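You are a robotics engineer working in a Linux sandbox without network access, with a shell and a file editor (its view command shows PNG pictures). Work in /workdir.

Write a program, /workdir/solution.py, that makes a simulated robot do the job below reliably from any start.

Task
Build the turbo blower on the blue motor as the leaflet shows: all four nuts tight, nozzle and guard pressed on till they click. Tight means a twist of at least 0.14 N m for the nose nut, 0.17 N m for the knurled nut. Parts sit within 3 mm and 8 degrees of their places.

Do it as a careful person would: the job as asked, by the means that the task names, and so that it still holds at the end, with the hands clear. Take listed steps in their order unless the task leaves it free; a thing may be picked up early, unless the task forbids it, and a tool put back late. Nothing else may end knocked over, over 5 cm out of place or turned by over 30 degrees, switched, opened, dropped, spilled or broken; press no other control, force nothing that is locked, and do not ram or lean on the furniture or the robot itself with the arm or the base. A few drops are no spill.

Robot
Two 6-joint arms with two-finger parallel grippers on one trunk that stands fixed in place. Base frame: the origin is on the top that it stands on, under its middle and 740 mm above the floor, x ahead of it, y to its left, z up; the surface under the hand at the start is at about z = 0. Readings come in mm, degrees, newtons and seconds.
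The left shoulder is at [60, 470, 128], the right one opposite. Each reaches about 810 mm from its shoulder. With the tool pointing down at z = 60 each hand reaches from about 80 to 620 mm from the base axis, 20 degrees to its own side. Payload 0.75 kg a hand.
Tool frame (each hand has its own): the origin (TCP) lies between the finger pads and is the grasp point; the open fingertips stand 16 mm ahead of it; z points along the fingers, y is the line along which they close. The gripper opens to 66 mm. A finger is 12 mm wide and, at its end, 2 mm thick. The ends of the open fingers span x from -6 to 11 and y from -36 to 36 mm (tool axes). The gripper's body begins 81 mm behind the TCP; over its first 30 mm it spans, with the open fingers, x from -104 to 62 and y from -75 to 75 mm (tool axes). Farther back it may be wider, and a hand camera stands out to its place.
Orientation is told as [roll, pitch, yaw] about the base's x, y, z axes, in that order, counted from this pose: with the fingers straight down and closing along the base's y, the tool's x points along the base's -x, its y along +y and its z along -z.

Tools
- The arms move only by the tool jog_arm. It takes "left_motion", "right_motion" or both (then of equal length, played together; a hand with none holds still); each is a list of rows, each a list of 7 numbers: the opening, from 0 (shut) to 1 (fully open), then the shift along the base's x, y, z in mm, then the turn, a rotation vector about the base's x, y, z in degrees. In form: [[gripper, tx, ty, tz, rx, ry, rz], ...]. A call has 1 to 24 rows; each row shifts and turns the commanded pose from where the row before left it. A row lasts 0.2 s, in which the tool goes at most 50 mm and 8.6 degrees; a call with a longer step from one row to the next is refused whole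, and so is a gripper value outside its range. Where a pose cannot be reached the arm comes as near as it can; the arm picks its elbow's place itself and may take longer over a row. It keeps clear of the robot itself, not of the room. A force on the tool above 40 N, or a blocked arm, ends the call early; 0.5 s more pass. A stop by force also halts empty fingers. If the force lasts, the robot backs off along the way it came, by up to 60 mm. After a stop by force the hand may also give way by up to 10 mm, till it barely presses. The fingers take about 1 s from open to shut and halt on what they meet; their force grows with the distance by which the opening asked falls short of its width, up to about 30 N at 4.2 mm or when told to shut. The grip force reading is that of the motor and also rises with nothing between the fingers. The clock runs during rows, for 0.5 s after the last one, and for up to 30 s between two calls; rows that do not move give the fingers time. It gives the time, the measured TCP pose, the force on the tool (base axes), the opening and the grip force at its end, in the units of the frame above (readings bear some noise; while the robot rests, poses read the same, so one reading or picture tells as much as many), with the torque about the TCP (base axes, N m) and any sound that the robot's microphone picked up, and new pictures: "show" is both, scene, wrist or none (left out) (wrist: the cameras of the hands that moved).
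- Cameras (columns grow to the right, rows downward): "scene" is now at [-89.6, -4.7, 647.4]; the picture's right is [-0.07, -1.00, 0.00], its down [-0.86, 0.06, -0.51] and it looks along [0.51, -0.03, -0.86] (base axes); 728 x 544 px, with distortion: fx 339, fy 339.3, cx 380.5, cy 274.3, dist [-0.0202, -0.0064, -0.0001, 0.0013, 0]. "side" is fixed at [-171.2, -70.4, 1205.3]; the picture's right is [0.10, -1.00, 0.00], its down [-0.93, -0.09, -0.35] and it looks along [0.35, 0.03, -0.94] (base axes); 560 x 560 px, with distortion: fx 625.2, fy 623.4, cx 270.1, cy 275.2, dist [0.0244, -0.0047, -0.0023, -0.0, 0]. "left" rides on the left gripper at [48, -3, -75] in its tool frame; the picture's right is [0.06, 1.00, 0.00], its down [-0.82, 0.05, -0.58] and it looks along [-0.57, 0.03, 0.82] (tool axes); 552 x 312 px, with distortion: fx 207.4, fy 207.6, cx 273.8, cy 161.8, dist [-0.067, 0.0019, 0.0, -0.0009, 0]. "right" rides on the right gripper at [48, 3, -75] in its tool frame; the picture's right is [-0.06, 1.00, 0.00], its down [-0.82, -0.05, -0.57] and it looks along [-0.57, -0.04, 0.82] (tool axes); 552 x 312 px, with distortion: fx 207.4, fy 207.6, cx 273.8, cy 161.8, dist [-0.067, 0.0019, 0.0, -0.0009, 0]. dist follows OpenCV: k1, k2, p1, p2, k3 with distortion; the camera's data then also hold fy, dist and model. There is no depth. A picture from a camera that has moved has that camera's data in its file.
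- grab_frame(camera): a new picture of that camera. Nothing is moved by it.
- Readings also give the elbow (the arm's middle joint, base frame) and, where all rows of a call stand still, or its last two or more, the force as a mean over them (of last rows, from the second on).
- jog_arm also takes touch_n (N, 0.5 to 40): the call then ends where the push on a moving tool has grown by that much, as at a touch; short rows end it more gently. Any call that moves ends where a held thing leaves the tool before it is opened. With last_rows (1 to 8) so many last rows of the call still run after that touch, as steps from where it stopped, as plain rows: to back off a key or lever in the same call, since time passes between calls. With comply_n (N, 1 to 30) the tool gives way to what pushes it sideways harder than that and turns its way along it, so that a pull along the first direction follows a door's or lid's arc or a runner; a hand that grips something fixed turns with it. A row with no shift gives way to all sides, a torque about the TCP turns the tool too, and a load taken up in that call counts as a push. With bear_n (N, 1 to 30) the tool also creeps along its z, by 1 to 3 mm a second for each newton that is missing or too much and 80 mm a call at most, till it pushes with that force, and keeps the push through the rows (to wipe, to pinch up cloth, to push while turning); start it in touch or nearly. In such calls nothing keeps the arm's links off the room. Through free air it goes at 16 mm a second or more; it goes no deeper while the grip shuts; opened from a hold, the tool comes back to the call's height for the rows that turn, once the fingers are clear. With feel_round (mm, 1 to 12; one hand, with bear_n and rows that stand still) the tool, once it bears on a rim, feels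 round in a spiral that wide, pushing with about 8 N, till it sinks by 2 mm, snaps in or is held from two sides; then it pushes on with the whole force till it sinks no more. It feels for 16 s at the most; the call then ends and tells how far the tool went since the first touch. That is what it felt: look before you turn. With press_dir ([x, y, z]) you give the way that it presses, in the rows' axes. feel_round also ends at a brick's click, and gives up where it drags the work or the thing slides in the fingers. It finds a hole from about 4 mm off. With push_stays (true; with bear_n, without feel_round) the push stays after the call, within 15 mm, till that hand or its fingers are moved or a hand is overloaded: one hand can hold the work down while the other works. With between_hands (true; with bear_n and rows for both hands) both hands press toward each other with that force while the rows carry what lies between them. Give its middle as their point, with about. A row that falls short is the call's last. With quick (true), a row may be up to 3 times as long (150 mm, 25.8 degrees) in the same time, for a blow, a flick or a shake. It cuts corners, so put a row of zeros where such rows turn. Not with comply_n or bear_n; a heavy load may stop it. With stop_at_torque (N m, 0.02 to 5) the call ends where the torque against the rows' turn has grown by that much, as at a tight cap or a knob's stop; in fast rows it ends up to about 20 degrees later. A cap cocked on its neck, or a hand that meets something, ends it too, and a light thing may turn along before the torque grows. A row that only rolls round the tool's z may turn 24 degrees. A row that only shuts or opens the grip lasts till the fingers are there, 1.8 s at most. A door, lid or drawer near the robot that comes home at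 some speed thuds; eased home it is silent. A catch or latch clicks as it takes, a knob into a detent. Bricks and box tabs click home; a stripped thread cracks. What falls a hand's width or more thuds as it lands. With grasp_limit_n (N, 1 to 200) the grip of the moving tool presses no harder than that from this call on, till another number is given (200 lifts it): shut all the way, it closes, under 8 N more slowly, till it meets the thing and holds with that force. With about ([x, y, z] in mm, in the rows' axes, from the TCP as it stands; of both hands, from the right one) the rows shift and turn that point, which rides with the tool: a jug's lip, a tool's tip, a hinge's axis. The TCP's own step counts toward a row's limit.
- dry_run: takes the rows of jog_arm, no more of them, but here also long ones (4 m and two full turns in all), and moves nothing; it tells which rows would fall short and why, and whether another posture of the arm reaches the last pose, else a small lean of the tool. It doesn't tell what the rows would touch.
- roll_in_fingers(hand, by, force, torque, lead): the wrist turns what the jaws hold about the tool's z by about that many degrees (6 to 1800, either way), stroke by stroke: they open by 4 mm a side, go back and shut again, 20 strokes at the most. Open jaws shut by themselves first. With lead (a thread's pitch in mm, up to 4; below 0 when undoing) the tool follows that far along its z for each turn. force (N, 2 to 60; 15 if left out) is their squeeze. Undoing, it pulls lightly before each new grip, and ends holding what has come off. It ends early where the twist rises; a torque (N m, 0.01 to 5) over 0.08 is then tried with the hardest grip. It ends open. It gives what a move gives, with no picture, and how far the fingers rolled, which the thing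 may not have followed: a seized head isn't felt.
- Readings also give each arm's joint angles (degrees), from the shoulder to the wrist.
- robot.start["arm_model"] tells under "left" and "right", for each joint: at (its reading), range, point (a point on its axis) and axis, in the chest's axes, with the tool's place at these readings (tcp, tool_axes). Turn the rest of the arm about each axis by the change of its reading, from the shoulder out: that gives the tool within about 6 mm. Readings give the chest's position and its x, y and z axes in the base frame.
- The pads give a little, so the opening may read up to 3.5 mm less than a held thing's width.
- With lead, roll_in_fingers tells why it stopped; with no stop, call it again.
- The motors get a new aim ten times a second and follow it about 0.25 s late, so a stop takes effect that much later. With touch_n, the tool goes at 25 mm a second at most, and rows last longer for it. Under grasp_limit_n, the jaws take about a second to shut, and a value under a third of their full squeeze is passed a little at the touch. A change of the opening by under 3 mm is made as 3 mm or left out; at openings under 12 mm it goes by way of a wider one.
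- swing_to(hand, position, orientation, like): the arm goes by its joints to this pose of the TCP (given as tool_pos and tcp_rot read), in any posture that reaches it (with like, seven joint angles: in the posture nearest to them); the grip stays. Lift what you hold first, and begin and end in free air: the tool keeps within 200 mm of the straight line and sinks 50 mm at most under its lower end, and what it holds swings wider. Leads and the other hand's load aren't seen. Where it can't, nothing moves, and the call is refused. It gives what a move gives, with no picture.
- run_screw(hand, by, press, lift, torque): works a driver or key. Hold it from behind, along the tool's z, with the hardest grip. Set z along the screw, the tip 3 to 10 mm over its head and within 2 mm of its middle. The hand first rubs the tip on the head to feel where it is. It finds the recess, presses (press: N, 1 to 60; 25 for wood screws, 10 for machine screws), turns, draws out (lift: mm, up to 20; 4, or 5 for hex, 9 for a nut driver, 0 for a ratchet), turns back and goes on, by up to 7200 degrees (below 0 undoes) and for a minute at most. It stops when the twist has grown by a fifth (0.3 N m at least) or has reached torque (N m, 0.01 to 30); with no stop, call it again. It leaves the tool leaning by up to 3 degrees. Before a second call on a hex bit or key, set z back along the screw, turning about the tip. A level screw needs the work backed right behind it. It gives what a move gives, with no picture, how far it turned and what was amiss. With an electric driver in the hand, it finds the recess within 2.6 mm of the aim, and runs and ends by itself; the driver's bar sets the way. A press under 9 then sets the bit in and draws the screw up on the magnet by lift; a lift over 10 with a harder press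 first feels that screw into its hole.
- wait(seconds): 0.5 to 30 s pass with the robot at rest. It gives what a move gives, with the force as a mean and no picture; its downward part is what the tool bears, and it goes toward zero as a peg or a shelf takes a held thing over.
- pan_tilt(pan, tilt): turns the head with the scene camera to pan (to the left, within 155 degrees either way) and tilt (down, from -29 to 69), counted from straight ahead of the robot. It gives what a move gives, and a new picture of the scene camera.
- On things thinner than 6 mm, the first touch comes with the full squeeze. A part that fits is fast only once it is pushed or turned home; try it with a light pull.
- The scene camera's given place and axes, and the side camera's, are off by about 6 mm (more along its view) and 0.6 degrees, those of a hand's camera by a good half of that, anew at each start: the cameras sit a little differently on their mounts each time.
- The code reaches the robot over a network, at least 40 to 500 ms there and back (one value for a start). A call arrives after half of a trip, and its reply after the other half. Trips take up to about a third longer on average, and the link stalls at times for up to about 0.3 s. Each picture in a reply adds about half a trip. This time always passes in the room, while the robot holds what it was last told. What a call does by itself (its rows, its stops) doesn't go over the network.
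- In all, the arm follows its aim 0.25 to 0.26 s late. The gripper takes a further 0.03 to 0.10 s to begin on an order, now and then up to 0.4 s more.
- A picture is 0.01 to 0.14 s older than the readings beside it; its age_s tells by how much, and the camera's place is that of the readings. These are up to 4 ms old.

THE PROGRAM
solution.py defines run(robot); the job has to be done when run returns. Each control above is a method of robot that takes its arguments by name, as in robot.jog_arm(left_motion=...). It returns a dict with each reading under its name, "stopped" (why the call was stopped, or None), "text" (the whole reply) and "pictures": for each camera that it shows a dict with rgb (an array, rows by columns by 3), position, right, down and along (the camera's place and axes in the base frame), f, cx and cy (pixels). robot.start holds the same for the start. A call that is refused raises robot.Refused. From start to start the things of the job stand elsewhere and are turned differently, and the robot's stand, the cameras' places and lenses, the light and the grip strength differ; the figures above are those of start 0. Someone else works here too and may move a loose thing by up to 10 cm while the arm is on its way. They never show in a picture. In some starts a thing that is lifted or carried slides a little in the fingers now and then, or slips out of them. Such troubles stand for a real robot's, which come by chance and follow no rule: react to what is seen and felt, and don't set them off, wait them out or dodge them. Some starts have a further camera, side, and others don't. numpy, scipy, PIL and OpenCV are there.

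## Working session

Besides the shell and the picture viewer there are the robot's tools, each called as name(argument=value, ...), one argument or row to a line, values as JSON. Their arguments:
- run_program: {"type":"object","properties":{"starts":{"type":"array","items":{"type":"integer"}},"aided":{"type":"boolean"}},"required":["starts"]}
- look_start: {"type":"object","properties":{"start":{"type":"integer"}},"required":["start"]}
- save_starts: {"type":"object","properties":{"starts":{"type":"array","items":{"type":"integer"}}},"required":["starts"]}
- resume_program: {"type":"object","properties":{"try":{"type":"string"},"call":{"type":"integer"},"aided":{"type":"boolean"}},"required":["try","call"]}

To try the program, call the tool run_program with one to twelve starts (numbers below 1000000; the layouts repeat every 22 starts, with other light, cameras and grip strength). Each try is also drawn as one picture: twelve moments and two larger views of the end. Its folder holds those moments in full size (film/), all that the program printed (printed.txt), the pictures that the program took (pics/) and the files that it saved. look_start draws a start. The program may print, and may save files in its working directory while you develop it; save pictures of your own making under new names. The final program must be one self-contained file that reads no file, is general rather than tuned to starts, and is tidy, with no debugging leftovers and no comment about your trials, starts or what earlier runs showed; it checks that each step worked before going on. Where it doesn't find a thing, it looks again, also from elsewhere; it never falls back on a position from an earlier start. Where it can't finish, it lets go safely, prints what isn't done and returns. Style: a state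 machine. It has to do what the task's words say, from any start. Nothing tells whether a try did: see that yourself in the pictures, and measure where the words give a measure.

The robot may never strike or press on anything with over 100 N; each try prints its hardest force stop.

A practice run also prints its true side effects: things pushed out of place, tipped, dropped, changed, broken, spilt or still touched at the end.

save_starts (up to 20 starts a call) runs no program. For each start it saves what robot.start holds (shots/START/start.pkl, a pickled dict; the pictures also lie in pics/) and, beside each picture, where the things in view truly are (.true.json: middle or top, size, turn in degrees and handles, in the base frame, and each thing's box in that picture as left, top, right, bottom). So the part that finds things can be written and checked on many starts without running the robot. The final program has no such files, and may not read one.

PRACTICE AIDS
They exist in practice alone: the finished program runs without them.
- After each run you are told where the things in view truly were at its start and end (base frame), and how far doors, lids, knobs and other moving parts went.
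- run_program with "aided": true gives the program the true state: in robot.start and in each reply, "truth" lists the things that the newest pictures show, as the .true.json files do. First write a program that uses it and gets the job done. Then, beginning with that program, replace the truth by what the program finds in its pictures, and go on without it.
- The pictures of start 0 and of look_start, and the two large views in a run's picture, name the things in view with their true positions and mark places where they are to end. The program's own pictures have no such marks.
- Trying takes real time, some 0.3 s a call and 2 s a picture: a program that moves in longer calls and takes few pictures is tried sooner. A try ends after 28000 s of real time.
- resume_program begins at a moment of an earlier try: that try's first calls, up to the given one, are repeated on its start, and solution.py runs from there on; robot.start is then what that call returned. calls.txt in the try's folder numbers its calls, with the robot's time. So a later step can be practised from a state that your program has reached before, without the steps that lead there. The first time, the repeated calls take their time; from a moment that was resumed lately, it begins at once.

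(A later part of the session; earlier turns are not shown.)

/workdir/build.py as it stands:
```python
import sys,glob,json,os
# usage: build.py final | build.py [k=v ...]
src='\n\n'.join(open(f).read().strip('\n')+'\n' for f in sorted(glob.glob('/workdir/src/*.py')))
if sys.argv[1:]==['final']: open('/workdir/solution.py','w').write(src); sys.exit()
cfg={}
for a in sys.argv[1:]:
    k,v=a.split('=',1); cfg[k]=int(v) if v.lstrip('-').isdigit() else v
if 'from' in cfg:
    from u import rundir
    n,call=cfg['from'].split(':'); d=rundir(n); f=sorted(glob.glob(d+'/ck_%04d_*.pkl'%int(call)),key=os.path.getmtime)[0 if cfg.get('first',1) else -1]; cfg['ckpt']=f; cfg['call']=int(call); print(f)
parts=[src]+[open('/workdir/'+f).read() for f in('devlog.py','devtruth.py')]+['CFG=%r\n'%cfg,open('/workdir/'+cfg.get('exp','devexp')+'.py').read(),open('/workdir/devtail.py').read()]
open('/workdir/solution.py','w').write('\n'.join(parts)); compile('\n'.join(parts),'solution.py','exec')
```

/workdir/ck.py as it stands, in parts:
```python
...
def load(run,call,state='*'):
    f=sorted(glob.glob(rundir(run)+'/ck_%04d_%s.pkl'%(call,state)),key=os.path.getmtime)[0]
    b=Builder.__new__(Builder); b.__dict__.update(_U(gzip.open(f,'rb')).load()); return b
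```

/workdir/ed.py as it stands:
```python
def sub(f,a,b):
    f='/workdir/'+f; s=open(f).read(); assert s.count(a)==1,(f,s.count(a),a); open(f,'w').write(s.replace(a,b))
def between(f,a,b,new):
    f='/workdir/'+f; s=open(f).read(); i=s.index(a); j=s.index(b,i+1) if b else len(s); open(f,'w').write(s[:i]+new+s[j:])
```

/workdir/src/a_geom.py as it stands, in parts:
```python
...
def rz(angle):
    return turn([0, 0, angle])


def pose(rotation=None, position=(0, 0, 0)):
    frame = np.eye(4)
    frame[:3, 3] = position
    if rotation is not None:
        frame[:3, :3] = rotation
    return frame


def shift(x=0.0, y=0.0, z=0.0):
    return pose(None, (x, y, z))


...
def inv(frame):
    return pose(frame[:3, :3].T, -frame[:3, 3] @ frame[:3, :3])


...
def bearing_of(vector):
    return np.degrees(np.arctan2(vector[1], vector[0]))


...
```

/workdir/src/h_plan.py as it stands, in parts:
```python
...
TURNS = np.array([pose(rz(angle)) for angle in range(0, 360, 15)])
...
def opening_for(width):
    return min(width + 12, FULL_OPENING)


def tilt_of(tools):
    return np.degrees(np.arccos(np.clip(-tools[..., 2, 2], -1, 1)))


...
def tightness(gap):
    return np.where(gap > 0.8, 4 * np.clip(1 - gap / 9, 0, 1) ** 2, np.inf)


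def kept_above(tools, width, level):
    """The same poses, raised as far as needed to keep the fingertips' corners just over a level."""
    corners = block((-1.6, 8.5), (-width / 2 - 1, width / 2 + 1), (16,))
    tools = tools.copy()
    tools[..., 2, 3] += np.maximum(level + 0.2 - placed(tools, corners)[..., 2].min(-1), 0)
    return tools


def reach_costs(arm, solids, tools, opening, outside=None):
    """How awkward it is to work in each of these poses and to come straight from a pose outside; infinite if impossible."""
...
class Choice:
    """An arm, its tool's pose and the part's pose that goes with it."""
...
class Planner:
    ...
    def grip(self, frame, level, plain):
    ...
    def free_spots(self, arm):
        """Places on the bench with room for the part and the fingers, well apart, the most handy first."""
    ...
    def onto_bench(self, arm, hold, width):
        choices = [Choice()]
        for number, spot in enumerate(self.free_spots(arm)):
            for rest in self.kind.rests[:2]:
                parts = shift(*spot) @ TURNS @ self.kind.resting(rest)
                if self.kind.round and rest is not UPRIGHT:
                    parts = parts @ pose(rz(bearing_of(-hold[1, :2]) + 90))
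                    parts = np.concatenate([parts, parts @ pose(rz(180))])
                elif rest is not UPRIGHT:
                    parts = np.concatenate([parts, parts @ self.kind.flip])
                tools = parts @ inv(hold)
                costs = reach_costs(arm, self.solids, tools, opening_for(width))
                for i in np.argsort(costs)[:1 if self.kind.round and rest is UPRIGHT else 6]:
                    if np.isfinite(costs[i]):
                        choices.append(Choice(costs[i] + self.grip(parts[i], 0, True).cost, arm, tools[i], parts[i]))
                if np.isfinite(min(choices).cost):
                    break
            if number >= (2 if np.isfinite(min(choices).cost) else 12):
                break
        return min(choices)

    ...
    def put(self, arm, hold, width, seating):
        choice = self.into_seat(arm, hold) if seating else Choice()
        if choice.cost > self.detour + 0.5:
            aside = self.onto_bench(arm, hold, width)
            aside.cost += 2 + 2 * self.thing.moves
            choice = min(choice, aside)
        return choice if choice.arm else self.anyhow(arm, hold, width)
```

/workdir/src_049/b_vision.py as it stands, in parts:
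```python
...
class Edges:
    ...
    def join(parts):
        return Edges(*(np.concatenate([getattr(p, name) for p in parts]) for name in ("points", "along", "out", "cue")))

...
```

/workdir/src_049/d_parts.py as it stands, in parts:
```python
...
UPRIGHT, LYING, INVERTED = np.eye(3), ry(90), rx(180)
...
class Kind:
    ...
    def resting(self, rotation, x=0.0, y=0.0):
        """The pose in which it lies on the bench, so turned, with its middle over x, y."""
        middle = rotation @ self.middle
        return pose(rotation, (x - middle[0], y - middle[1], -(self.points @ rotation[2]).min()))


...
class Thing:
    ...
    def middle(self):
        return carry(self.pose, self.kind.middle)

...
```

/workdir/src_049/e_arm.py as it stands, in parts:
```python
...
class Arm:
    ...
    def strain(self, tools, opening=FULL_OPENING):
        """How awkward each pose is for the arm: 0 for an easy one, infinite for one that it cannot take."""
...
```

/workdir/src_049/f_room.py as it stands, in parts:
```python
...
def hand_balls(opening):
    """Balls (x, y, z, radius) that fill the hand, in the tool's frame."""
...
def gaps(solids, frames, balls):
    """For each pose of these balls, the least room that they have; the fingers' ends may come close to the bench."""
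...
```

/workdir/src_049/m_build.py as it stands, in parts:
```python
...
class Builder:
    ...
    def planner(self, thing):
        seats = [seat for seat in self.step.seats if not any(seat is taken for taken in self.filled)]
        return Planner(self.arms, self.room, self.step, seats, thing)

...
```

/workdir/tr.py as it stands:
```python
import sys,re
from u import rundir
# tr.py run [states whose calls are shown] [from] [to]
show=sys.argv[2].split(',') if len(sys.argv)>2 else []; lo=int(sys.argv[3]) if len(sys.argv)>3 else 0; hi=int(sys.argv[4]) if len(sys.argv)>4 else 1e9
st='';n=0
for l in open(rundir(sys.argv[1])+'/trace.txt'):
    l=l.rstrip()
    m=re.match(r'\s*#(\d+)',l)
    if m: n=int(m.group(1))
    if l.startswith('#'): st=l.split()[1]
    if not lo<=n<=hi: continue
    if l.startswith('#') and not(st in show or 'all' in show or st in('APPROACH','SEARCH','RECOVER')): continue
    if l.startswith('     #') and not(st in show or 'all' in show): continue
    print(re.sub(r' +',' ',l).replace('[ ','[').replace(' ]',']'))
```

```bash
cd /workdir && cat ck.py && cat src/d_parts.py && python tr.py 51_69 all 300 350 | cut -c1-220
```

```text
from dv import *
import dv,pickle,gzip,glob,os
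np.set_printoptions(precision=1,suppress=True,linewidth=200)
class _U(pickle.Unpickler):
    def persistent_load(s,p):
        G=vars(dv); return {'g':lambda:G[p[1]],'s':lambda:STEPS[p[1]],'seat':lambda:STEPS[p[1][0]].seats[p[1][1]],'e':lambda:State[p[1]],'r':lambda:None,'none':lambda:None}[p[0]]()
def load(run,call,state='*'):
    f=sorted(glob.glob(rundir(run)+'/ck_%04d_%s.pkl'%(call,state)),key=os.path.getmtime)[0]
    b=Builder.__new__(Builder); b.__dict__.update(_U(gzip.open(f,'rb')).load()); return b
# ---------------------------------------------------------------- the motor and its parts

PLATE_HEIGHT, PLATE_RADIUS, RECESS_RADIUS = 82.5, 92.8, 31.8
SHAFT_STEP, SHAFT_TOP, STUD_TOP, SLOT_DEPTH, RECESS_DEPTH = 3.2, 72.5, 53.0, 6.5, 22.0  # over and under the plate's top
CASING_SEAT, LUG_TOP, INLET_TOP = 1.5, 38.0, 70.0
STUD_ANGLES = (35, 140, -75)
STUDS = [shift(*80 * spokes(angle)) for angle in STUD_ANGLES]
SLOTS = [pose(rz(13 + i * 360 / 7)) @ pose(rz(60), (52, 0, 0)) for i in range(7)]
SLOT_EDGES = Edges.join([outline_edges(wedge(15.3, 1.85, 4.9, 3, 12), DARK).moved(slot) for slot in SLOTS])
PLATE = Drawing(Edges.join([SLOT_EDGES, Edges.circle(PLATE_RADIUS, 0, GREY, 4), Edges.circle(RECESS_RADIUS, 0, ANY, 3)]))

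UPRIGHT, LYING, INVERTED = np.eye(3), ry(90), rx(180)
LOOSE, GENTLE, FIRM = 4, 14, 200  # limits of the grip's force


def drum(radius, bottom, top, top_radius=None):
    ring = spokes(np.linspace(0, 360, 12 if radius < 15 else 24, endpoint=False))
    return np.concatenate([radius * ring + bottom * UP, (top_radius or radius) * ring + top * UP])


def block(x, y, z):
    return np.array([(a, b, c) for a in x for b in y for c in z], float)


class Kind:
    """A sort of part, with its origin in the middle of its underside.
    hulls: convex pieces of it; the fingers close on the first, where it is `width` wide, at the height `tips`.
    rests: the ways it can lie on the bench. Either end of a reversible part may be its top."""

    def __init__(self, name, paint, shape, hulls, width, tips, rests=(UPRIGHT,), reversible=False, round_=True, squeeze=FIRM):
        self.name, self.paint, self.shape, self.hulls = name, paint, shape, hulls
        self.width, self.tips, self.rests, self.reversible, self.round = width, tips, rests, reversible, round_
        self.squeeze = squeeze
        self.points = np.concatenate(hulls)
        self.height, self.radius = self.points[:, 2].max(), norm(self.points[:, :2]).max()
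        self.middle, self.flip = 0.5 * self.height * UP, pose(INVERTED, self.height * UP)

    def resting(self, rotation, x=0.0, y=0.0):
        """The pose in which it lies on the bench, so turned, with its middle over x, y."""
        middle = rotation @ self.middle
        return pose(rotation, (x - middle[0], y - middle[1], -(self.points @ rotation[2]).min()))


def tube(radius, bore, height, cue):
    return Turned([(bore, 0), (radius, 0), (radius, height), (bore, height)],
                  [(radius, height, ANY), (radius, 0, cue), (bore, height, DARK), (bore, 0, DARK)], [(1, cue)])


def casing_shape():
    body = Turned([(24.6, 21), (69.9, 0), (69.9, 20.6), (58, 42), (28, 42), (28, INLET_TOP), (24.6, INLET_TOP)],
                  [(28, INLET_TOP, ANY), (24.6, INLET_TOP, DARK), (69.9, 20.6, GREY, True)], step=2.5)
    lug = Turned([(4.5, 0), (10, 0), (10, LUG_TOP), (4.5, LUG_TOP)], [(10, LUG_TOP, ANY), (4.5, LUG_TOP, DARK)])
    return Group([(body, np.eye(4))] + [(lug, stud) for stud in STUDS])


def nose_shape():
    dome = [(9.7 * np.cos(a), 11.5 + 14.9 * np.sin(a)) for a in np.radians([25, 50, 70, 90])]
    return Turned([(3.5, 0), (9.95, 0), (9.95, 12.5)] + dome + [(0, 12), (3.5, 12)], [(9.95, 0, ORANGE, True), (3.5, 0, DARK)],
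                  [(i, ORANGE) for i in range(1, 6)], 1.2)


VANE_SHAPE, SEATED_VANE_SHAPE = (Prism(wedge(15, 1.55, 4.3, 3, 12.2), bottom, 23.6, ORANGE) for bottom in (0, SLOT_DEPTH + 2))

BEARING = Kind("foil bearing", Paint.BRASS, tube(12.7, 6.3, 22, BRASS), [drum(13, 0, 22)], 26, 14,
               (UPRIGHT, LYING), reversible=True, squeeze=GENTLE)
COLLAR = Kind("thrust collar", Paint.BLACK,
              Turned([(6.4, 0), (18, 0), (18, 5.2), (10.9, 5.2), (10.9, 15.6), (6.4, 15.6)],
                     [(18, 0, DARK), (18, 5.2, ANY), (10.9, 15.6, ANY), (10.9, 5.2, ANY), (6.4, 15.6, DARK)], [(1, DARK)]),
              [drum(11, 5, 15.6), drum(18, 0, 5.2)], 22, 8.5)
VANE = Kind("diffuser vane", Paint.ORANGE, VANE_SHAPE, [np.concatenate([VANE_SHAPE.low, VANE_SHAPE.high])], 8, 12,
            (UPRIGHT, ry(-6) @ rx(90)), reversible=True, round_=False)
IMPELLER = Kind("impeller", Paint.SILVER,
                Turned([(3.7, 0), (36.2, 0), (36.2, 4.4), (7, 20), (7, 44.6), (3.7, 44.6)],
                       [(36.2, 4.4, GREY), (3.7, 44.6, DARK), (7, 44.6, ANY)]),
                [drum(7, 30, 44.6), drum(36.2, 0, 5), drum(36, 5, 32, 22)], 14, 36.5)
SLEEVE = Kind("spacer sleeve", Paint.SILVER, tube(8, 3.65, 14.6, ANY), [drum(8, 0, 14.6)], 16, 6.5,
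              (UPRIGHT, LYING), reversible=True)
NOSE_NUT = Kind("nose nut", Paint.RED, nose_shape(), [np.concatenate([drum(10, 0, 15), drum(7.5, 21, 26.3, 2)])], 20, 6.5,
                (UPRIGHT, LYING))
CASING = Kind("scroll casing", Paint.SILVER, casing_shape(),
              [drum(28, 42, INLET_TOP), drum(70, 0, 21), drum(66, 21, 44, 54), block((-88, 5), (-66, -41), (22, 48))]
              + [carry(stud, drum(10, 0, LUG_TOP)) for stud in STUDS], 56, 49, round_=False)
KNURLED_NUT = Kind("knurled nut", Paint.BRASS,
                   Turned([(4.05, 0), (8, 0), (8, 4.8), (11.75, 4.8), (11.75, 17.7), (4.05, 17.7)],
                          [(11.75, 17.7, ANY), (11.75, 4.8, ANY), (8, 0, ANY), (4.05, 17.7, DARK), (4.05, 0, DARK)], [(3, BRASS)]),
                   [drum(11.8, 4.8, 17.7), drum(8, 0, 4.8)], 23.5, 9.5, (UPRIGHT, LYING, INVERTED))
NOZZLE = Kind("nozzle", Paint.BLACK,
              Turned([(21.6, 0), (24, 0), (24, 9.5), (28.1, 9.5), (29.7, 35), (26.7, 35)],
                     [(29.7, 35, DARK, True), (26.7, 35, DARK), (28.1, 9.5, DARK, True), (21.6, 0.3, ANY)]),
              [drum(28, 9, 35, 29.7), drum(24, 0, 9)], 58, 22, (UPRIGHT, LYING, INVERTED))
GUARD = Kind("guard", Paint.YELLOW,
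             Turned([(0, 0), (33.4, 0), (33.4, 9), (7.5, 9), (7.5, 23.6), (0, 23.6)],
                    [(33.4, 0, BRASS), (33.4, 9, BRASS, True), (7.5, 23.6, ANY)], [(1, BRASS)]),
             [drum(7.5, 9, 23.6), drum(33.4, 0, 9)], 15, 13)
KINDS = [BEARING, COLLAR, VANE, IMPELLER, SLEEVE, NOSE_NUT, CASING, KNURLED_NUT, NOZZLE, GUARD]


class Thing:
    """A part somewhere in the base frame, resting on a level. clarity: how well it was seen, in pixels a millimetre."""

    def __init__(self, kind, frame, level=0.0):
        self.kind, self.pose, self.level = kind, frame, level
        self.clarity, self.moves, self.failed_grips = 0.0, 0, []

    @property
    def middle(self):
        return carry(self.pose, self.kind.middle)

    @property
    def hulls(self):
        return [carry(self.pose, hull) for hull in self.kind.hulls]

    @property
    def upright(self):
        return self.pose[2, 2] > 0.9

    @property
    def flat(self):
        return self.kind is VANE and not self.upright
 #300 l rows 2 w 14.6 gf 33 F [-0. 2. -6.] rel [-0.3 0.1 33.2 0. 0.3 -0.5]
 #301 l rows 2 w 14.6 gf 33 F [11. -18. 4.] rel [-0.9 0.2 27.5 0. 0.6 -0.4]
 #302 l rows 2 w 14.6 gf 33 F [4. -7. -3.] rel [0.8 -0.2 27.3 -0. 0.1 -0.4]
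 #303 l rows 2 w 14.6 gf 33 F [-0. 0. -4.] rel [0.9 -0.4 27.6 -0. 0.1 -0.4]
 #304 l rows 2 w 14.6 gf 33 F [7. -11. 2.] rel [-0.9 0. 28.3 0. 0.6 -0.4]
 #305 l rows 2 w 14.6 gf 33 F [2. -3. -4.] rel [0.7 -0.4 28.2 -0. 0.2 -0.4]
 #306 l rows 9 w 14.6 gf 32 F [4. -6. 18.] rel [-0.1 0.4 23. 0.4 1.3 -0.3]
 in_hand spacer sleeve share 0.79 n 60 seen 1.00 [0. 0. -0.1 0.1 -0.3 0.2] at [324.2 50.1 160.5] TRUE c[321. 49. 163.] z[155. 171.] yaw -60 tilt 3
 #307 l rows 3 w 14.6 gf 33 F [-6. 8. -4.] rel [1.3 0.1 10.2 0.6 1.1 -0.1] {'bear_n': 4, 'feel_round': 3, 'press_dir': [0, 0, -1]} stopped in row 3 (left hand): it sank and bears again, or is held from two sides [-0.8, 1
 in_hand spacer sleeve share 0.78 n 59 seen 1.00 [-0.1 0.1 0. 0.3 -0. 0.2] at [323.4 51.2 147.9] TRUE c[320. 50. 150.] z[142. 158.] yaw -61 tilt 3
 #308 l rows 4 w 14.7 gf 32 F [3. -5. 16.] rel [-0.1 0.4 9.8 1.1 2.3 0.2]
 in_hand spacer sleeve share 0.72 n 55 seen 1.00 [0.2 -0.2 0.1 -0.4 -0.2 -0.1] at [323.6 50.6 147.9] TRUE c[320. 50. 150.] z[142. 158.] yaw -60 tilt 2
 #309 l rows 3 w 14.7 gf 33 F [-5. 6. -3.] rel [-0.1 0.7 -2. 1.5 3. 0.2] {'bear_n': 4, 'feel_round': 3, 'press_dir': [0, 0, -1]} stopped in row 3 (left hand): it sank and bears again, or is held from two sides [0.0, 0.1,
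 in_hand spacer sleeve share 0.78 n 59 seen 1.00 [0.7 -0.5 -0.3 -0.3 0.1 -0.2] at [323.4 51.3 135.5] TRUE c[320. 50. 138.] z[131. 146.] yaw -60 tilt 2
#309 RELEASE spacer sleeve left 8 cpu 63
 #311 l rows 3 w 24.7 gf 0 F [1. -3. -0.] at [323. 56. 150.]
 #312 l rows 4 w 24.7 gf 0 F [-0. 0. -7.] at [323. 55. 183.]
#312 CHECK spacer sleeve left 8 cpu 63
 #313 l rows 1 w 24.7 gf 0 F [-0. -0. -7.] at [323. 55. 184.]
 on_motor spacer sleeve share 0.92 n 36 seen 1.00 [-0.4 0.6 -0. -0.2 -0.1 0.] at [323.9 50.2 137.8] TRUE c[320. 50. 138.] z[131. 146.] yaw -60 tilt 0
#313 NEXT nose nut left 7 cpu 63
#314 APPROACH nose nut left 7 cpu 64
 #316 l rows 45 w 31.7 gf 0 F [0. -3. 5.] at [156. 5. 78.]
 examine nose nut share 0.89 n 77 seen 1.00 [0.6 -0.7 0.4 -5. 0. -0.] at [150. 3.8 9.4] TRUE c[146. 3. 10.] z[0. 20.] yaw -176 tilt 90
#316 GRASP nose nut left 7 cpu 65
 #317 l rows 5 w 31.7 gf 0 F [-0. -2. 5.] rel [1. 0.5 -25.6 0.1 0.1 0.1]
 sharpen nose nut share 0.86 n 75 seen 1.00 [0.6 0.1 0.2 -0.2 -0. -0.] at [149.7 3.7 8.8] TRUE c[146. 3. 10.] z[0. 20.] yaw -176 tilt 90
 #318 l rows 6 w 31.7 gf 0 F [0. -3. 5.] rel [1.1 -1. 0.1 0.1 0.1 0.1]
 #319 l rows 3 w 18.9 gf 33 F [1. 0. 7.] rel [0.9 -1.2 1.1 0.2 0.1 0.1]
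 #320 l rows 2 w 18.9 gf 33 F [-0. 2. -9.] rel [0.5 0.5 -2.8 0.1 0.1 0.1]
 #321 l rows 8 w 18.9 gf 33 F [1. 0. -8.] rel [0.3 -1.3 -53. 0.1 0.1 0.2]
 in_hand nose nut share 0.86 n 76 seen 1.00 [0.9 -0.2 1.8 -1. -0.2 0.] at [148.7 4.5 62.7] TRUE c[145. 4. 64.] z[54. 75.] yaw 95 tilt 90
#321 CARRY nose nut left 7 cpu 66
 #323 l rows 29 w 18.9 gf 33 F [3. -16. -2.] rel [-24. 1. -1.3 0.1 0.1 0.]
 in_hand nose nut share 0.94 n 83 seen 1.00 [0.7 0.2 0.3 1.2 -0.1 -0.] at [133.8 46.1 33.2] TRUE c[129. 45. 35.] z[25. 46.] yaw -83 tilt 90
#323 SET_DOWN nose nut left 7 cpu 66
 #324 l rows 4 w 18.9 gf 32 F [0. -3. 5.] rel [-1.9 1.5 -0.8 0.1 0. 0.1]
 #325 l rows 2 w 18.9 gf 33 F [-3. 14. -1.] rel [-5. -0.7 1.7 0.1 0. -0.1]
 #326 l rows 2 w 18.9 gf 33 F [1. -4. 4.] rel [-4.2 -0.6 -0.4 0.2 0. 0.]
 #327 l rows 5 w 18.9 gf 33 F [1. -2. 8.] rel [2.2 0.3 -1.9 0.2 0. 0.]
 #328 l rows 3 w 31.9 gf 0 F [0. 2. 5.] rel [2.8 0.8 -2.1 -0.2 0. 0.]
 #329 l rows 8 w 31.9 gf 0 F [1. -0. -8.] at [125. 46. 79.]
#329 APPROACH nose nut left 7 cpu 66
 #330 l rows 4 w 31.9 gf 0 F [0. 2. -8.] at [127. 48. 81.]
 examine nose nut share 0.79 n 69 seen 1.00 [0.8 -0.1 0.2 0.5 0. 0.] at [132.6 40.4 9.2] TRUE c[128. 39. 10.] z[-4. 24.] yaw -90 tilt 90
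#330 GRASP nose nut left 7 cpu 67
 #331 l rows 5 w 31.9 gf 0 F [1. -0. 5.] rel [1.4 -0.2 -26. -0.1 -0.1 0.1]
 sharpen nose nut share 0.97 n 85 seen 1.00 [0.8 0.2 0.1 1.6 -0. 0.] at [132.7 40.2 8.5] TRUE c[128. 39. 10.] z[-4. 24.] yaw -90 tilt 90
 #332 l rows 6 w 31.9 gf 0 F [0. -3. 5.] rel [1.6 0.6 1.6 -0. -0.1 0.3]
 #333 l rows 2 w 31.9 gf 0 F [-3. 15. -1.] rel [-1.9 -1.5 0. -0.3 -0.1 0.3]
 #334 l rows 2 w 31.9 gf 0 F [0. 3. 3.] rel [-0.5 -1.6 -0.2 -0.3 -0.1 -0.]
 #335 l rows 2 w 31.9 gf 0 F [0. 2. 1.] rel [-0.3 -0.2 -0.1 -0.7 -0. -0.]
 #336 l rows 3 w 18.5 gf 33 F [1. -3. 5.] rel [-0.1 -0.1 0. -0.7 -0. -0.]
 #337 l rows 2 w 18.5 gf 33 F [0. -2. -8.] rel [0.9 1.4 -6.7 -0.8 0.2 -0.]
 #338 l rows 8 w 18.5 gf 33 F [0. -0. -8.] rel [1.9 3.6 -55.3 -0.9 0.2 0.1]
 in_hand nose nut share 0.88 n 77 seen 1.00 [1.1 -0.2 0.2 -2.5 -0.3 -0.] at [131. 44.7 63.6] TRUE c[127. 44. 65.] z[51. 79.] yaw -90 tilt 90
#338 CARRY nose nut left 7 cpu 67
 #339 l rows 6 w 18.5 gf 33 F [0. -5. 3.] rel [-25. 1.5 1.3 -0. -0. -0.3]
 in_hand nose nut share 0.97 n 85 seen 1.00 [0.9 0. 0.3 0.1 -0.1 -0.] at [136.6 61.5 34.2] TRUE c[132. 60. 37.] z[23. 51.] yaw -91 tilt 90
#339 SET_DOWN nose nut left 7 cpu 67
 #340 l rows 4 w 18.5 gf 33 F [0. -3. 5.] rel [-1.9 1.5 1.8 0.1 -0.1 0.1]
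 #341 l rows 2 w 18.5 gf 33 F [-1. 7. 0.] rel [-2.6 0.8 -1.8 0.2 0. 0.4]
 #342 l rows 2 w 18.5 gf 33 F [-3. 13. -1.] rel [-4.7 -1.5 1.1 0.1 -0. 0.]
 #343 l rows 4 w 18.5 gf 33 F [0. -3. 5.] rel [0.6 -1.8 1.1 0.1 -0. -0.1]
 #344 l rows 3 w 32.5 gf 0 F [-1. 6. -1.] rel [0.6 -1.3 1.3 0.1 -0. 0.]
 #345 l rows 8 w 32.5 gf 0 F [-1. -0. -8.] at [131. 58. 82.]
#345 APPROACH nose nut left 7 cpu 67
 #346 l rows 4 w 32.5 gf 0 F [2. -15. -1.] at [134. 58. 78.]
 examine nose nut share 0.79 n 69 seen 1.00 [0.7 0.1 0.1 0.7 -0. 0.] at [134.3 54.8 9.3] TRUE c[130. 54. 10.] z[-4. 24.] yaw -91 tilt 90
#346 GRASP nose nut left 7 cpu 68
 #347 l rows 5 w 32.5 gf 0 F [0. -3. 6.] rel [0.1 -0.1 -24.5 -0.1 -0.1 -0.]
 sharpen nose nut share 0.86 n 75 seen 1.00 [0.5 0. -0.2 0.7 -0.1 -0.] at [134.1 54.7 8.9] TRUE c[130. 54. 10.] z[-4. 24.] yaw -91 tilt 90
 #348 l rows 6 w 32.5 gf 0 F [1. -4. 6.] rel [0.9 2. 1.1 -0. 0. 0.3]
 #349 l rows 2 w 32.5 gf 0 F [-1. -4. 5.] rel [0.7 0.1 2.6 0.4 -0.1 0.3]
 #350 l rows 2 w 32.5 gf 0 F [-3. 13. -1.] rel [-1.8 0.3 0.2 0. 0. 0.3]
```

```bash
cd /workdir && sed -n 283,310p src/m_build.py; ls runs/051_start69/ | grep ck_ | sed -n '60,100p' | tr '\n' ' '
cat > t69.py <<'E'
from ck import *
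import sys
b=load('51_69',int(sys.argv[1]),'APPROACH')
print('motor',b.room.motor[:3,3]); print([(t.kind.name,t.middle.round()) for t in b.room.loose])
p=b.planner(b.thing); print('moves',b.thing.moves,'detour',p.detour,{a.side:f.min() for a,f in p.fitting.items()})
g=p.grips; th=b.thing
standing = (tilt_of(g.tools) / 35) ** 2 + tightness(gaps([], g.tools, hand_balls(30)))
standing = np.where(tilt_of(g.tools) < 62, standing, 9).clip(0, 9)
for arm in b.arms:
    tools=th.pose@g.tools
    even = np.abs(tools[:, 2, 1]) < np.sin(np.radians(np.abs(g.roll) + 9))
    these=np.flatnonzero(even&g.plain)
    T=kept_above(tools[these],20,0)
    rc=reach_costs(arm,p.solids,T,32)
    for i,t,c in zip(these,T,rc):
        if tilt_of(t)<62: print(arm.side,g.side[i],g.slant[i],'tilt %.0f'%tilt_of(t),'rc %.1f'%c,'stand %.1f'%standing[i],'fit %.1f'%p.fitting[arm][i], 'strain %.1f'%arm.strain(t[None],32)[0])
E
python t69.py 329 | head -70
```

```text
            raise Halted("the fingers have not closed on the %s" % kind.name)
        self.hold, self.width, self.gripped = inv(arm.tool) @ choice.part, choice.width, arm.width
        self.hold[1, 3] -= carry(self.hold, (kind.tips + 2) * UP)[1]
        lifted = shift(z=5) @ arm.aimed
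        arm.slide(lifted, 3, rest=0)
        view = arm.slide(lifted @ shift(z=5 - BACK_OFF), 8, look=True)
        if remoteness(self.hold, squared(kind, self.hold)) > 4:
            self.hold = max(self.hold, squared(kind, self.hold), key=lambda hold: in_hand(view, kind, hold).share)
        self.check_hold(view)
        thing.level, thing.failed_grips, self.misses, self.dropped = 0.0, [], 0, False
        return State.CARRY

    def carry(self):
        """Bring the part over its seat, or over a free spot from which it can be taken in a better way."""
        choice = self.choice = self.planner(self.thing).put(self.arm, self.hold, self.width, self.misses < 2)
        outside = shift(z=18) @ choice.part if choice.seat is None else choice.part @ self.step.lead_in
        if self.check_hold(self.go(self.arm, shift(z=7) @ outside @ inv(self.hold), look=True)) > 6:
            return State.CARRY
        choice.tool = choice.part @ inv(self.hold)
        return State.SET_DOWN if choice.seat is None else State.SLOT if self.thing.kind is VANE else State.INSERT

    def set_down(self):
        arm, choice = self.arm, self.choice
        foot = self.hold[:3, 3]
        arm.slide(shift(z=4) @ choice.tool, 8)
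        arm.settle(shift(z=4) @ choice.tool, foot, 2.0, 1.0)
        arm.slide(shift(z=-2) @ choice.tool, 2)
        arm.grip(opening_for(self.width))
ck_0220_RELEASE.pkl ck_0222_CHECK.pkl ck_0223_NEXT.pkl ck_0224_APPROACH.pkl ck_0228_GRASP.pkl ck_0238_CARRY.pkl ck_0239_SET_DOWN.pkl ck_0245_APPROACH.pkl ck_0247_GRASP.pkl ck_0253_CARRY.pkl ck_0254_SLOT.pkl ck_0265_RELEASE.pkl ck_0267_CHECK.pkl ck_0269_NEXT.pkl ck_0270_APPROACH.pkl ck_0272_GRASP.pkl ck_0279_CARRY.pkl ck_0280_INSERT.pkl ck_0285_RELEASE.pkl ck_0287_CHECK.pkl ck_0288_NEXT.pkl ck_0289_APPROACH.pkl ck_0290_GRASP.pkl ck_0296_CARRY.pkl ck_0298_INSERT.pkl ck_0309_RELEASE.pkl ck_0312_CHECK.pkl ck_0313_NEXT.pkl ck_0314_APPROACH.pkl ck_0316_GRASP.pkl ck_0321_CARRY.pkl ck_0323_SET_DOWN.pkl ck_0329_APPROACH.pkl ck_0330_GRASP.pkl ck_0338_CARRY.pkl ck_0339_SET_DOWN.pkl ck_0345_APPROACH.pkl ck_0346_GRASP.pkl ck_0354_CARRY.pkl ck_0355_SET_DOWN.pkl ck_0361_APPROACH.pkl motor [324.   51.   82.5]
[('scroll casing', array([ 461., -207.,   35.])), ('guard', array([  53., -241.,   12.])), ('nozzle', array([ 254., -350.,   18.])), ('knurled nut', array([  69., -147.,    9.])), ('knurled nut', array([ 185., -176.,    9.])), ('knurled nut', array([ 303., -152.,    9.])), ('diffuser vane', array([-89., 317.,   3.])), ('nose nut', array([133.,  46.,  10.]))]
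moves 1 detour 4.356580148405556 {'left': np.float64(0.3565801484055562), 'right': np.float64(inf)}
left 0 -140 tilt 50 rc inf stand 9.0 fit inf strain inf
left 0 -130 tilt 40 rc inf stand 9.0 fit inf strain inf
left 0 -120 tilt 30 rc inf stand 9.0 fit inf strain inf
left 0 -110 tilt 20 rc 5.7 stand 9.0 fit inf strain 4.2
left 0 -100 tilt 10 rc 0.1 stand 9.0 fit inf strain 0.0
left 0 -90 tilt 0 rc 0.0 stand 9.0 fit inf strain 0.0
left 0 -80 tilt 10 rc 1.2 stand 9.0 fit inf strain 0.0
left 0 -70 tilt 20 rc inf stand 9.0 fit inf strain 0.0
left 0 -60 tilt 30 rc inf stand 5.8 fit inf strain 0.0
left 0 -50 tilt 40 rc inf stand 2.1 fit inf strain 0.0
left 0 -40 tilt 50 rc inf stand 1.3 fit inf strain 0.0
left 0 -30 tilt 60 rc inf stand 0.7 fit inf strain 0.0
left 180 30 tilt 60 rc inf stand 0.7 fit inf strain 0.0
left 180 40 tilt 50 rc inf stand 1.3 fit inf strain 0.0
left 180 50 tilt 40 rc inf stand 9.0 fit inf strain 0.0
left 180 60 tilt 30 rc inf stand 9.0 fit inf strain 0.0
left 180 70 tilt 20 rc 0.3 stand 9.0 fit inf strain 0.0
left 180 80 tilt 10 rc 0.1 stand 9.0 fit inf strain 0.0
left 180 90 tilt 0 rc 5.2 stand 9.0 fit inf strain 5.2
left 180 100 tilt 10 rc inf stand 9.0 fit inf strain inf
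left 180 110 tilt 20 rc inf stand 9.0 fit inf strain inf
left 180 120 tilt 30 rc inf stand 9.0 fit inf strain inf
left 180 130 tilt 40 rc inf stand 9.0 fit inf strain inf
left 180 140 tilt 50 rc inf stand 9.0 fit inf strain inf
right 0 -140 tilt 50 rc inf stand 9.0 fit inf strain inf
right 0 -130 tilt 40 rc inf stand 9.0 fit inf strain inf
right 0 -120 tilt 30 rc inf stand 9.0 fit inf strain inf
right 0 -110 tilt 20 rc 8.0 stand 9.0 fit inf strain 5.8
right 0 -100 tilt 10 rc 0.1 stand 9.0 fit inf strain 0.1
right 0 -90 tilt 0 rc 0.0 stand 9.0 fit inf strain 0.0
right 0 -80 tilt 10 rc 1.2 stand 9.0 fit inf strain 0.0
right 0 -70 tilt 20 rc inf stand 9.0 fit inf strain 0.0
right 0 -60 tilt 30 rc inf stand 5.8 fit inf strain 0.0
right 0 -50 tilt 40 rc inf stand 2.1 fit inf strain 0.0
right 0 -40 tilt 50 rc inf stand 1.3 fit inf strain 0.0
right 0 -30 tilt 60 rc inf stand 0.7 fit inf strain 0.3
right 180 30 tilt 60 rc inf stand 0.7 fit inf strain 0.3
right 180 40 tilt 50 rc inf stand 1.3 fit inf strain 0.0
right 180 50 tilt 40 rc inf stand 9.0 fit inf strain 0.0
right 180 60 tilt 30 rc inf stand 9.0 fit inf strain 0.0
right 180 70 tilt 20 rc 0.3 stand 9.0 fit inf strain 0.0
right 180 80 tilt 10 rc 0.1 stand 9.0 fit inf strain 0.0
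right 180 90 tilt 0 rc inf stand 9.0 fit inf strain inf
right 180 100 tilt 10 rc inf stand 9.0 fit inf strain inf
right 180 110 tilt 20 rc inf stand 9.0 fit inf strain inf
right 180 120 tilt 30 rc inf stand 9.0 fit inf strain inf
right 180 130 tilt 40 rc inf stand 9.0 fit inf strain inf
right 180 140 tilt 50 rc inf stand 9.0 fit inf strain inf
```

```bash
cd /workdir && cat > t69b.py <<'E'
from ck import *
import sys,time
b=load(sys.argv[1],int(sys.argv[2]),'CARRY')
p=b.planner(b.thing); print('moves',b.thing.moves,'detour',p.detour, b.arm.side)
arm,hold,width=b.arm,b.hold,b.width
self=p
for number, spot in enumerate(self.free_spots(arm)):
    out=[]
    for rest in self.kind.rests[:2]:
        parts = shift(*spot) @ TURNS @ self.kind.resting(rest)
        if self.kind.round and rest is not UPRIGHT:
            parts = parts @ pose(rz(bearing_of(-hold[1, :2]) + 90))
            parts = np.concatenate([parts, parts @ pose(rz(180))])
        tools = parts @ inv(hold)
        costs = reach_costs(arm, self.solids, tools, opening_for(width))
        idx=[i for i in np.argsort(costs) if np.isfinite(costs[i])]
        out.append(' '.join('%.1f+%.1f'%(costs[i],self.grip(parts[i],0,True).cost) for i in idx[:(1 if rest is UPRIGHT else 14)]))
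    print(spot,out)
    if number>6: break
E
python t69b.py 51_69 321;  python t69b.py 51_69 338
```

```text
moves 0 detour 2.3565801484055564 left
[135.  45.   0.] ['', '0.0+12.1 0.0+12.1 0.0+12.1 0.0+12.1 0.0+12.1 0.0+12.1 0.0+12.1 0.0+12.1 0.0+12.1 0.0+12.1 0.0+12.1 0.0+12.1 0.0+6.5 0.0+10.0']
[120.  90.   0.] ['', '0.0+12.1 0.0+12.1 0.0+9.6 0.0+6.5 0.0+6.4 0.0+12.1 0.0+10.8 0.0+6.4 0.0+12.1 0.0+12.1 0.0+12.1 0.0+8.9 0.0+6.9 0.0+12.1']
[135. 135.   0.] ['', '0.0+12.1 0.0+10.7 0.0+7.2 0.0+6.4 0.0+6.4 0.0+6.4 0.0+6.4 0.0+6.4 0.0+12.1 0.0+12.1 0.0+6.6 0.0+12.1 0.0+8.6 0.0+6.5']
[ 75. 120.   0.] ['', '0.0+12.1 0.0+6.4 0.0+6.4 0.0+6.4 0.0+6.4 0.0+12.1 0.0+6.6 0.0+12.1 0.0+12.1 0.0+6.4 0.0+12.1 0.0+6.4 0.0+12.1 0.0+12.1']
[ 90. 165.   0.] ['', '0.0+6.4 0.0+6.4 0.0+6.4 0.0+6.4 0.0+6.6 0.0+6.7 0.0+6.7 0.0+6.7 0.0+12.1 0.0+8.9 0.0+6.5 0.0+6.4 0.0+6.4 0.0+9.9']
[150. 180.   0.] ['', '0.0+10.0 0.0+6.4 0.0+6.4 0.0+6.4 0.0+6.4 0.0+7.7 0.0+6.5 0.0+6.4 0.0+9.6 0.0+6.4 0.0+12.1 0.0+12.1 0.0+7.2 0.0+6.4']
[195. 210.   0.] ['', '0.0+9.6 0.0+6.4 0.0+6.4 0.0+6.4 0.0+6.4 0.0+6.6 0.0+6.9 0.0+6.5 0.0+6.4 0.0+6.4 0.0+6.4 0.0+12.1 0.0+12.1 0.0+11.9']
[240. 225.   0.] ['', '0.0+8.5 0.0+6.4 0.0+6.4 0.0+6.4 0.0+6.4 0.0+6.4 0.0+6.6 0.0+6.5 0.0+6.4 0.0+6.4 0.0+6.4 0.0+12.1 0.0+12.1 0.0+12.1']
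moves 1 detour 4.356580148405556 left
[135.  60.   0.] ['', '0.0+13.7 0.0+13.9 0.0+14.1 0.0+14.1 0.0+14.1 0.0+14.0 0.0+14.1 0.0+9.8 0.0+14.1 0.0+13.8 0.0+14.1 0.0+14.1 0.0+8.5 0.0+12.8']
[120. 105.   0.] ['', '0.0+14.1 0.0+14.1 0.0+11.6 0.0+8.4 0.0+8.4 0.0+12.1 0.0+8.4 0.0+8.4 0.0+14.1 0.0+14.1 0.0+12.4 0.0+9.6 0.0+8.7 0.0+14.1']
[ 75. 120.   0.] ['', '0.0+14.1 0.0+8.4 0.0+8.4 0.0+8.4 0.0+8.4 0.0+14.1 0.0+8.6 0.0+8.5 0.0+14.1 0.0+11.7 0.0+14.1 0.0+14.1 0.0+14.1 0.0+14.1']
[135. 150.   0.] ['', '0.0+14.1 0.0+11.6 0.0+8.4 0.0+8.4 0.0+8.4 0.0+8.4 0.0+8.4 0.0+8.5 0.0+14.1 0.0+14.1 0.0+8.4 0.0+14.1 0.0+8.6 0.0+8.4']
[ 90. 165.   0.] ['', '0.0+8.4 0.0+8.4 0.0+8.4 0.0+8.4 0.0+8.6 0.0+8.7 0.0+8.7 0.0+8.7 0.0+14.1 0.0+10.5 0.0+8.5 0.0+8.4 0.0+8.5 0.0+12.1']
[150. 195.   0.] ['', '0.0+8.4 0.0+8.4 0.0+8.4 0.0+8.4 0.0+8.5 0.0+8.9 0.0+8.7 0.0+8.4 0.0+9.8 0.0+8.4 0.0+8.4 0.0+14.1 0.0+9.3 0.0+8.4']
[195. 210.   0.] ['', '0.0+11.6 0.0+8.4 0.0+8.4 0.0+8.4 0.0+8.4 0.0+8.5 0.0+9.0 0.0+8.5 0.0+8.4 0.0+8.4 0.0+8.4 0.0+14.1 0.0+14.1 0.0+13.4']
[150.  15.   0.] ['', '0.0+13.9 0.0+14.1 0.0+14.1 0.0+14.1 0.0+14.1 0.0+14.1 0.0+13.4 0.0+13.8 0.0+14.1 0.0+14.1 0.0+14.0 0.0+14.1 0.0+8.5 0.0+11.9']
```

```bash
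cd /workdir && cat > t69c.py <<'E'
from ck import *
import sys,time
b=load(sys.argv[1],int(sys.argv[2]),'CARRY')
p=b.planner(b.thing)
c=p.onto_bench(b.arm,b.hold,b.width); print(c.cost,c.part)
c=p.put(b.arm,b.hold,b.width,True); print(c.cost,c.part)
b=load(sys.argv[1],int(sys.argv[3]),'SET_DOWN'); print(b.choice.cost,b.choice.part)
g=p.grip(b.choice.part,0,True); print(g.cost,g.arm.side,tilt_of(g.tool),g.tool)
E
python t69c.py 51_69 321 323;  python t69c.py 51_69 338 339; git -C /workdir status 2>/dev/null | head -3; diff -rq src src_049
```

```text
12.056880124180747 [[  0.    0.    1.  121.8]
 [ -0.    1.    0.   45. ]
 [ -1.   -0.    0.   10. ]
 [  0.    0.    0.    1. ]]
14.056880124180747 [[  0.    0.    1.  121.8]
 [ -0.    1.    0.   45. ]
 [ -1.   -0.    0.   10. ]
 [  0.    0.    0.    1. ]]
14.056880124180747 [[  0.    0.    1.  121.8]
 [ -0.    1.    0.   45. ]
 [ -1.   -0.    0.   10. ]
 [  0.    0.    0.    1. ]]
12.056631218266114 left 0.25012112902339634 [[ -1.    0.   -0.  130.3]
 [  0.    1.   -0.   45.1]
 [  0.   -0.   -1.   24. ]
 [  0.    0.    0.    1. ]]
13.689547886689207 [[  0.   -0.    1.  121.8]
 [  0.    1.    0.   60. ]
 [ -1.    0.    0.   10. ]
 [  0.    0.    0.    1. ]]
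17.689547886689205 [[  0.   -0.    1.  121.8]
 [  0.    1.    0.   60. ]
 [ -1.    0.    0.   10. ]
 [  0.    0.    0.    1. ]]
17.689547886689205 [[  0.   -0.    1.  121.8]
 [  0.    1.    0.   60. ]
 [ -1.    0.    0.   10. ]
 [  0.    0.    0.    1. ]]
13.6878947379026 left 0.7002358446768632 [[ -1.   -0.   -0.  130.3]
 [ -0.    1.    0.   59.8]
 [  0.    0.   -1.   24. ]
 [  0.    0.    0.    1. ]]
Files src/a_geom.py and src_049/a_geom.py differ
Files src/g_cal.py and src_049/g_cal.py differ
Files src/h_plan.py and src_049/h_plan.py differ
Files src/k_look.py and src_049/k_look.py differ
```

```bash
cd /workdir && python - <<'E'
from ed import *
sub('src/h_plan.py','''                for i in np.argsort(costs)[:1 if self.kind.round and rest is UPRIGHT else 6]:
                    if np.isfinite(costs[i]):
                        choices.append(Choice(costs[i] + self.grip(parts[i], 0, True).cost, arm, tools[i], parts[i]))
                if np.isfinite(min(choices).cost):
                    break
''','''                handy = np.argsort(costs)[:np.isfinite(costs).sum()]
                for i in handy[:16:2] if rest is not UPRIGHT else handy[:1 if self.kind.round else 6]:
                    choices.append(Choice(costs[i] + self.grip(parts[i], 0, True).cost, arm, tools[i], parts[i]))
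                if rest is UPRIGHT and any(choice.arm and choice.part[2, 2] > 0.9 and choice.cost < np.inf for choice in choices):
                    break
''')
E
cat dv.py | head -20; python build.py >/dev/null; time python t69c.py 51_69 321 323 2>&1 | head -5; python t69c.py 51_69 338 339 | head -5
```

```text
import glob as _g
from ef import *
import ef as _ef
for _f in sorted(_g.glob('/workdir/src/[a-y]_*.py')): exec(compile(open(_f).read(),_f,'exec'))
def mkview(p): rgb(p); return View(p)
def overlay(v,items,k=4,pad=12,box=None,covered=None):
    im=up((np.clip(v.colour,0,1)*255).astype(np.uint8),k); A=[]
    for shape,T in items:
        tc=inv(v.pose)@T; e=shape.edges(inv(tc)[:3,3]); at,n=e.in_picture(v,tc); ok=v.shows(at,covered); A.append(at)
        if ok.sum():
            o,f=find_steps(v,at,n,e.cue,1.5); good=f&(abs(o)<.8)
            draw(im,at[ok&good],k,(0,255,255),1); draw(im,at[ok&~good],k,(255,0,255),1)
    if box is None:
        A=np.vstack(A); box=[*(A.min(0)-pad),*(A.max(0)+pad)]
    b=np.clip(np.array(box),0,[v.colour.shape[1]-1,v.colour.shape[0]-1]*2).astype(int)*k
    return im[b[1]:max(b[3],b[1]+4),b[0]:max(b[2],b[0]+4)]
def fitsize(im,w,h):
    s=min(w/im.shape[1],h/im.shape[0]); return cv2.resize(im,(max(1,int(im.shape[1]*s)),max(1,int(im.shape[0]*s))),interpolation=cv2.INTER_AREA if s<1 else cv2.INTER_CUBIC)
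def search_xy(v,shape,T,half,step,covered=None,yaws=(0,)):
    a=np.arange(-half,half+.01,step); best=(-9,None)
6.432656266521886 [[  0.   -0.9   0.5 128.4]
 [ -0.    0.5   0.9 123.6]
 [ -1.   -0.    0.   10. ]
 [  0.    0.    0.    1. ]]
8.432656266521885 [[  0.   -0.9   0.5 128.4]
8.405465170300412 [[ -0.   -0.5   0.9  63.6]
 [  0.    0.9   0.5 113.4]
 [ -1.    0.    0.   10. ]
 [  0.    0.    0.    1. ]]
12.405465170300412 [[ -0.   -0.5   0.9  63.6]
real	0m2.128s
user	0m2.167s
sys	0m0.169s
```

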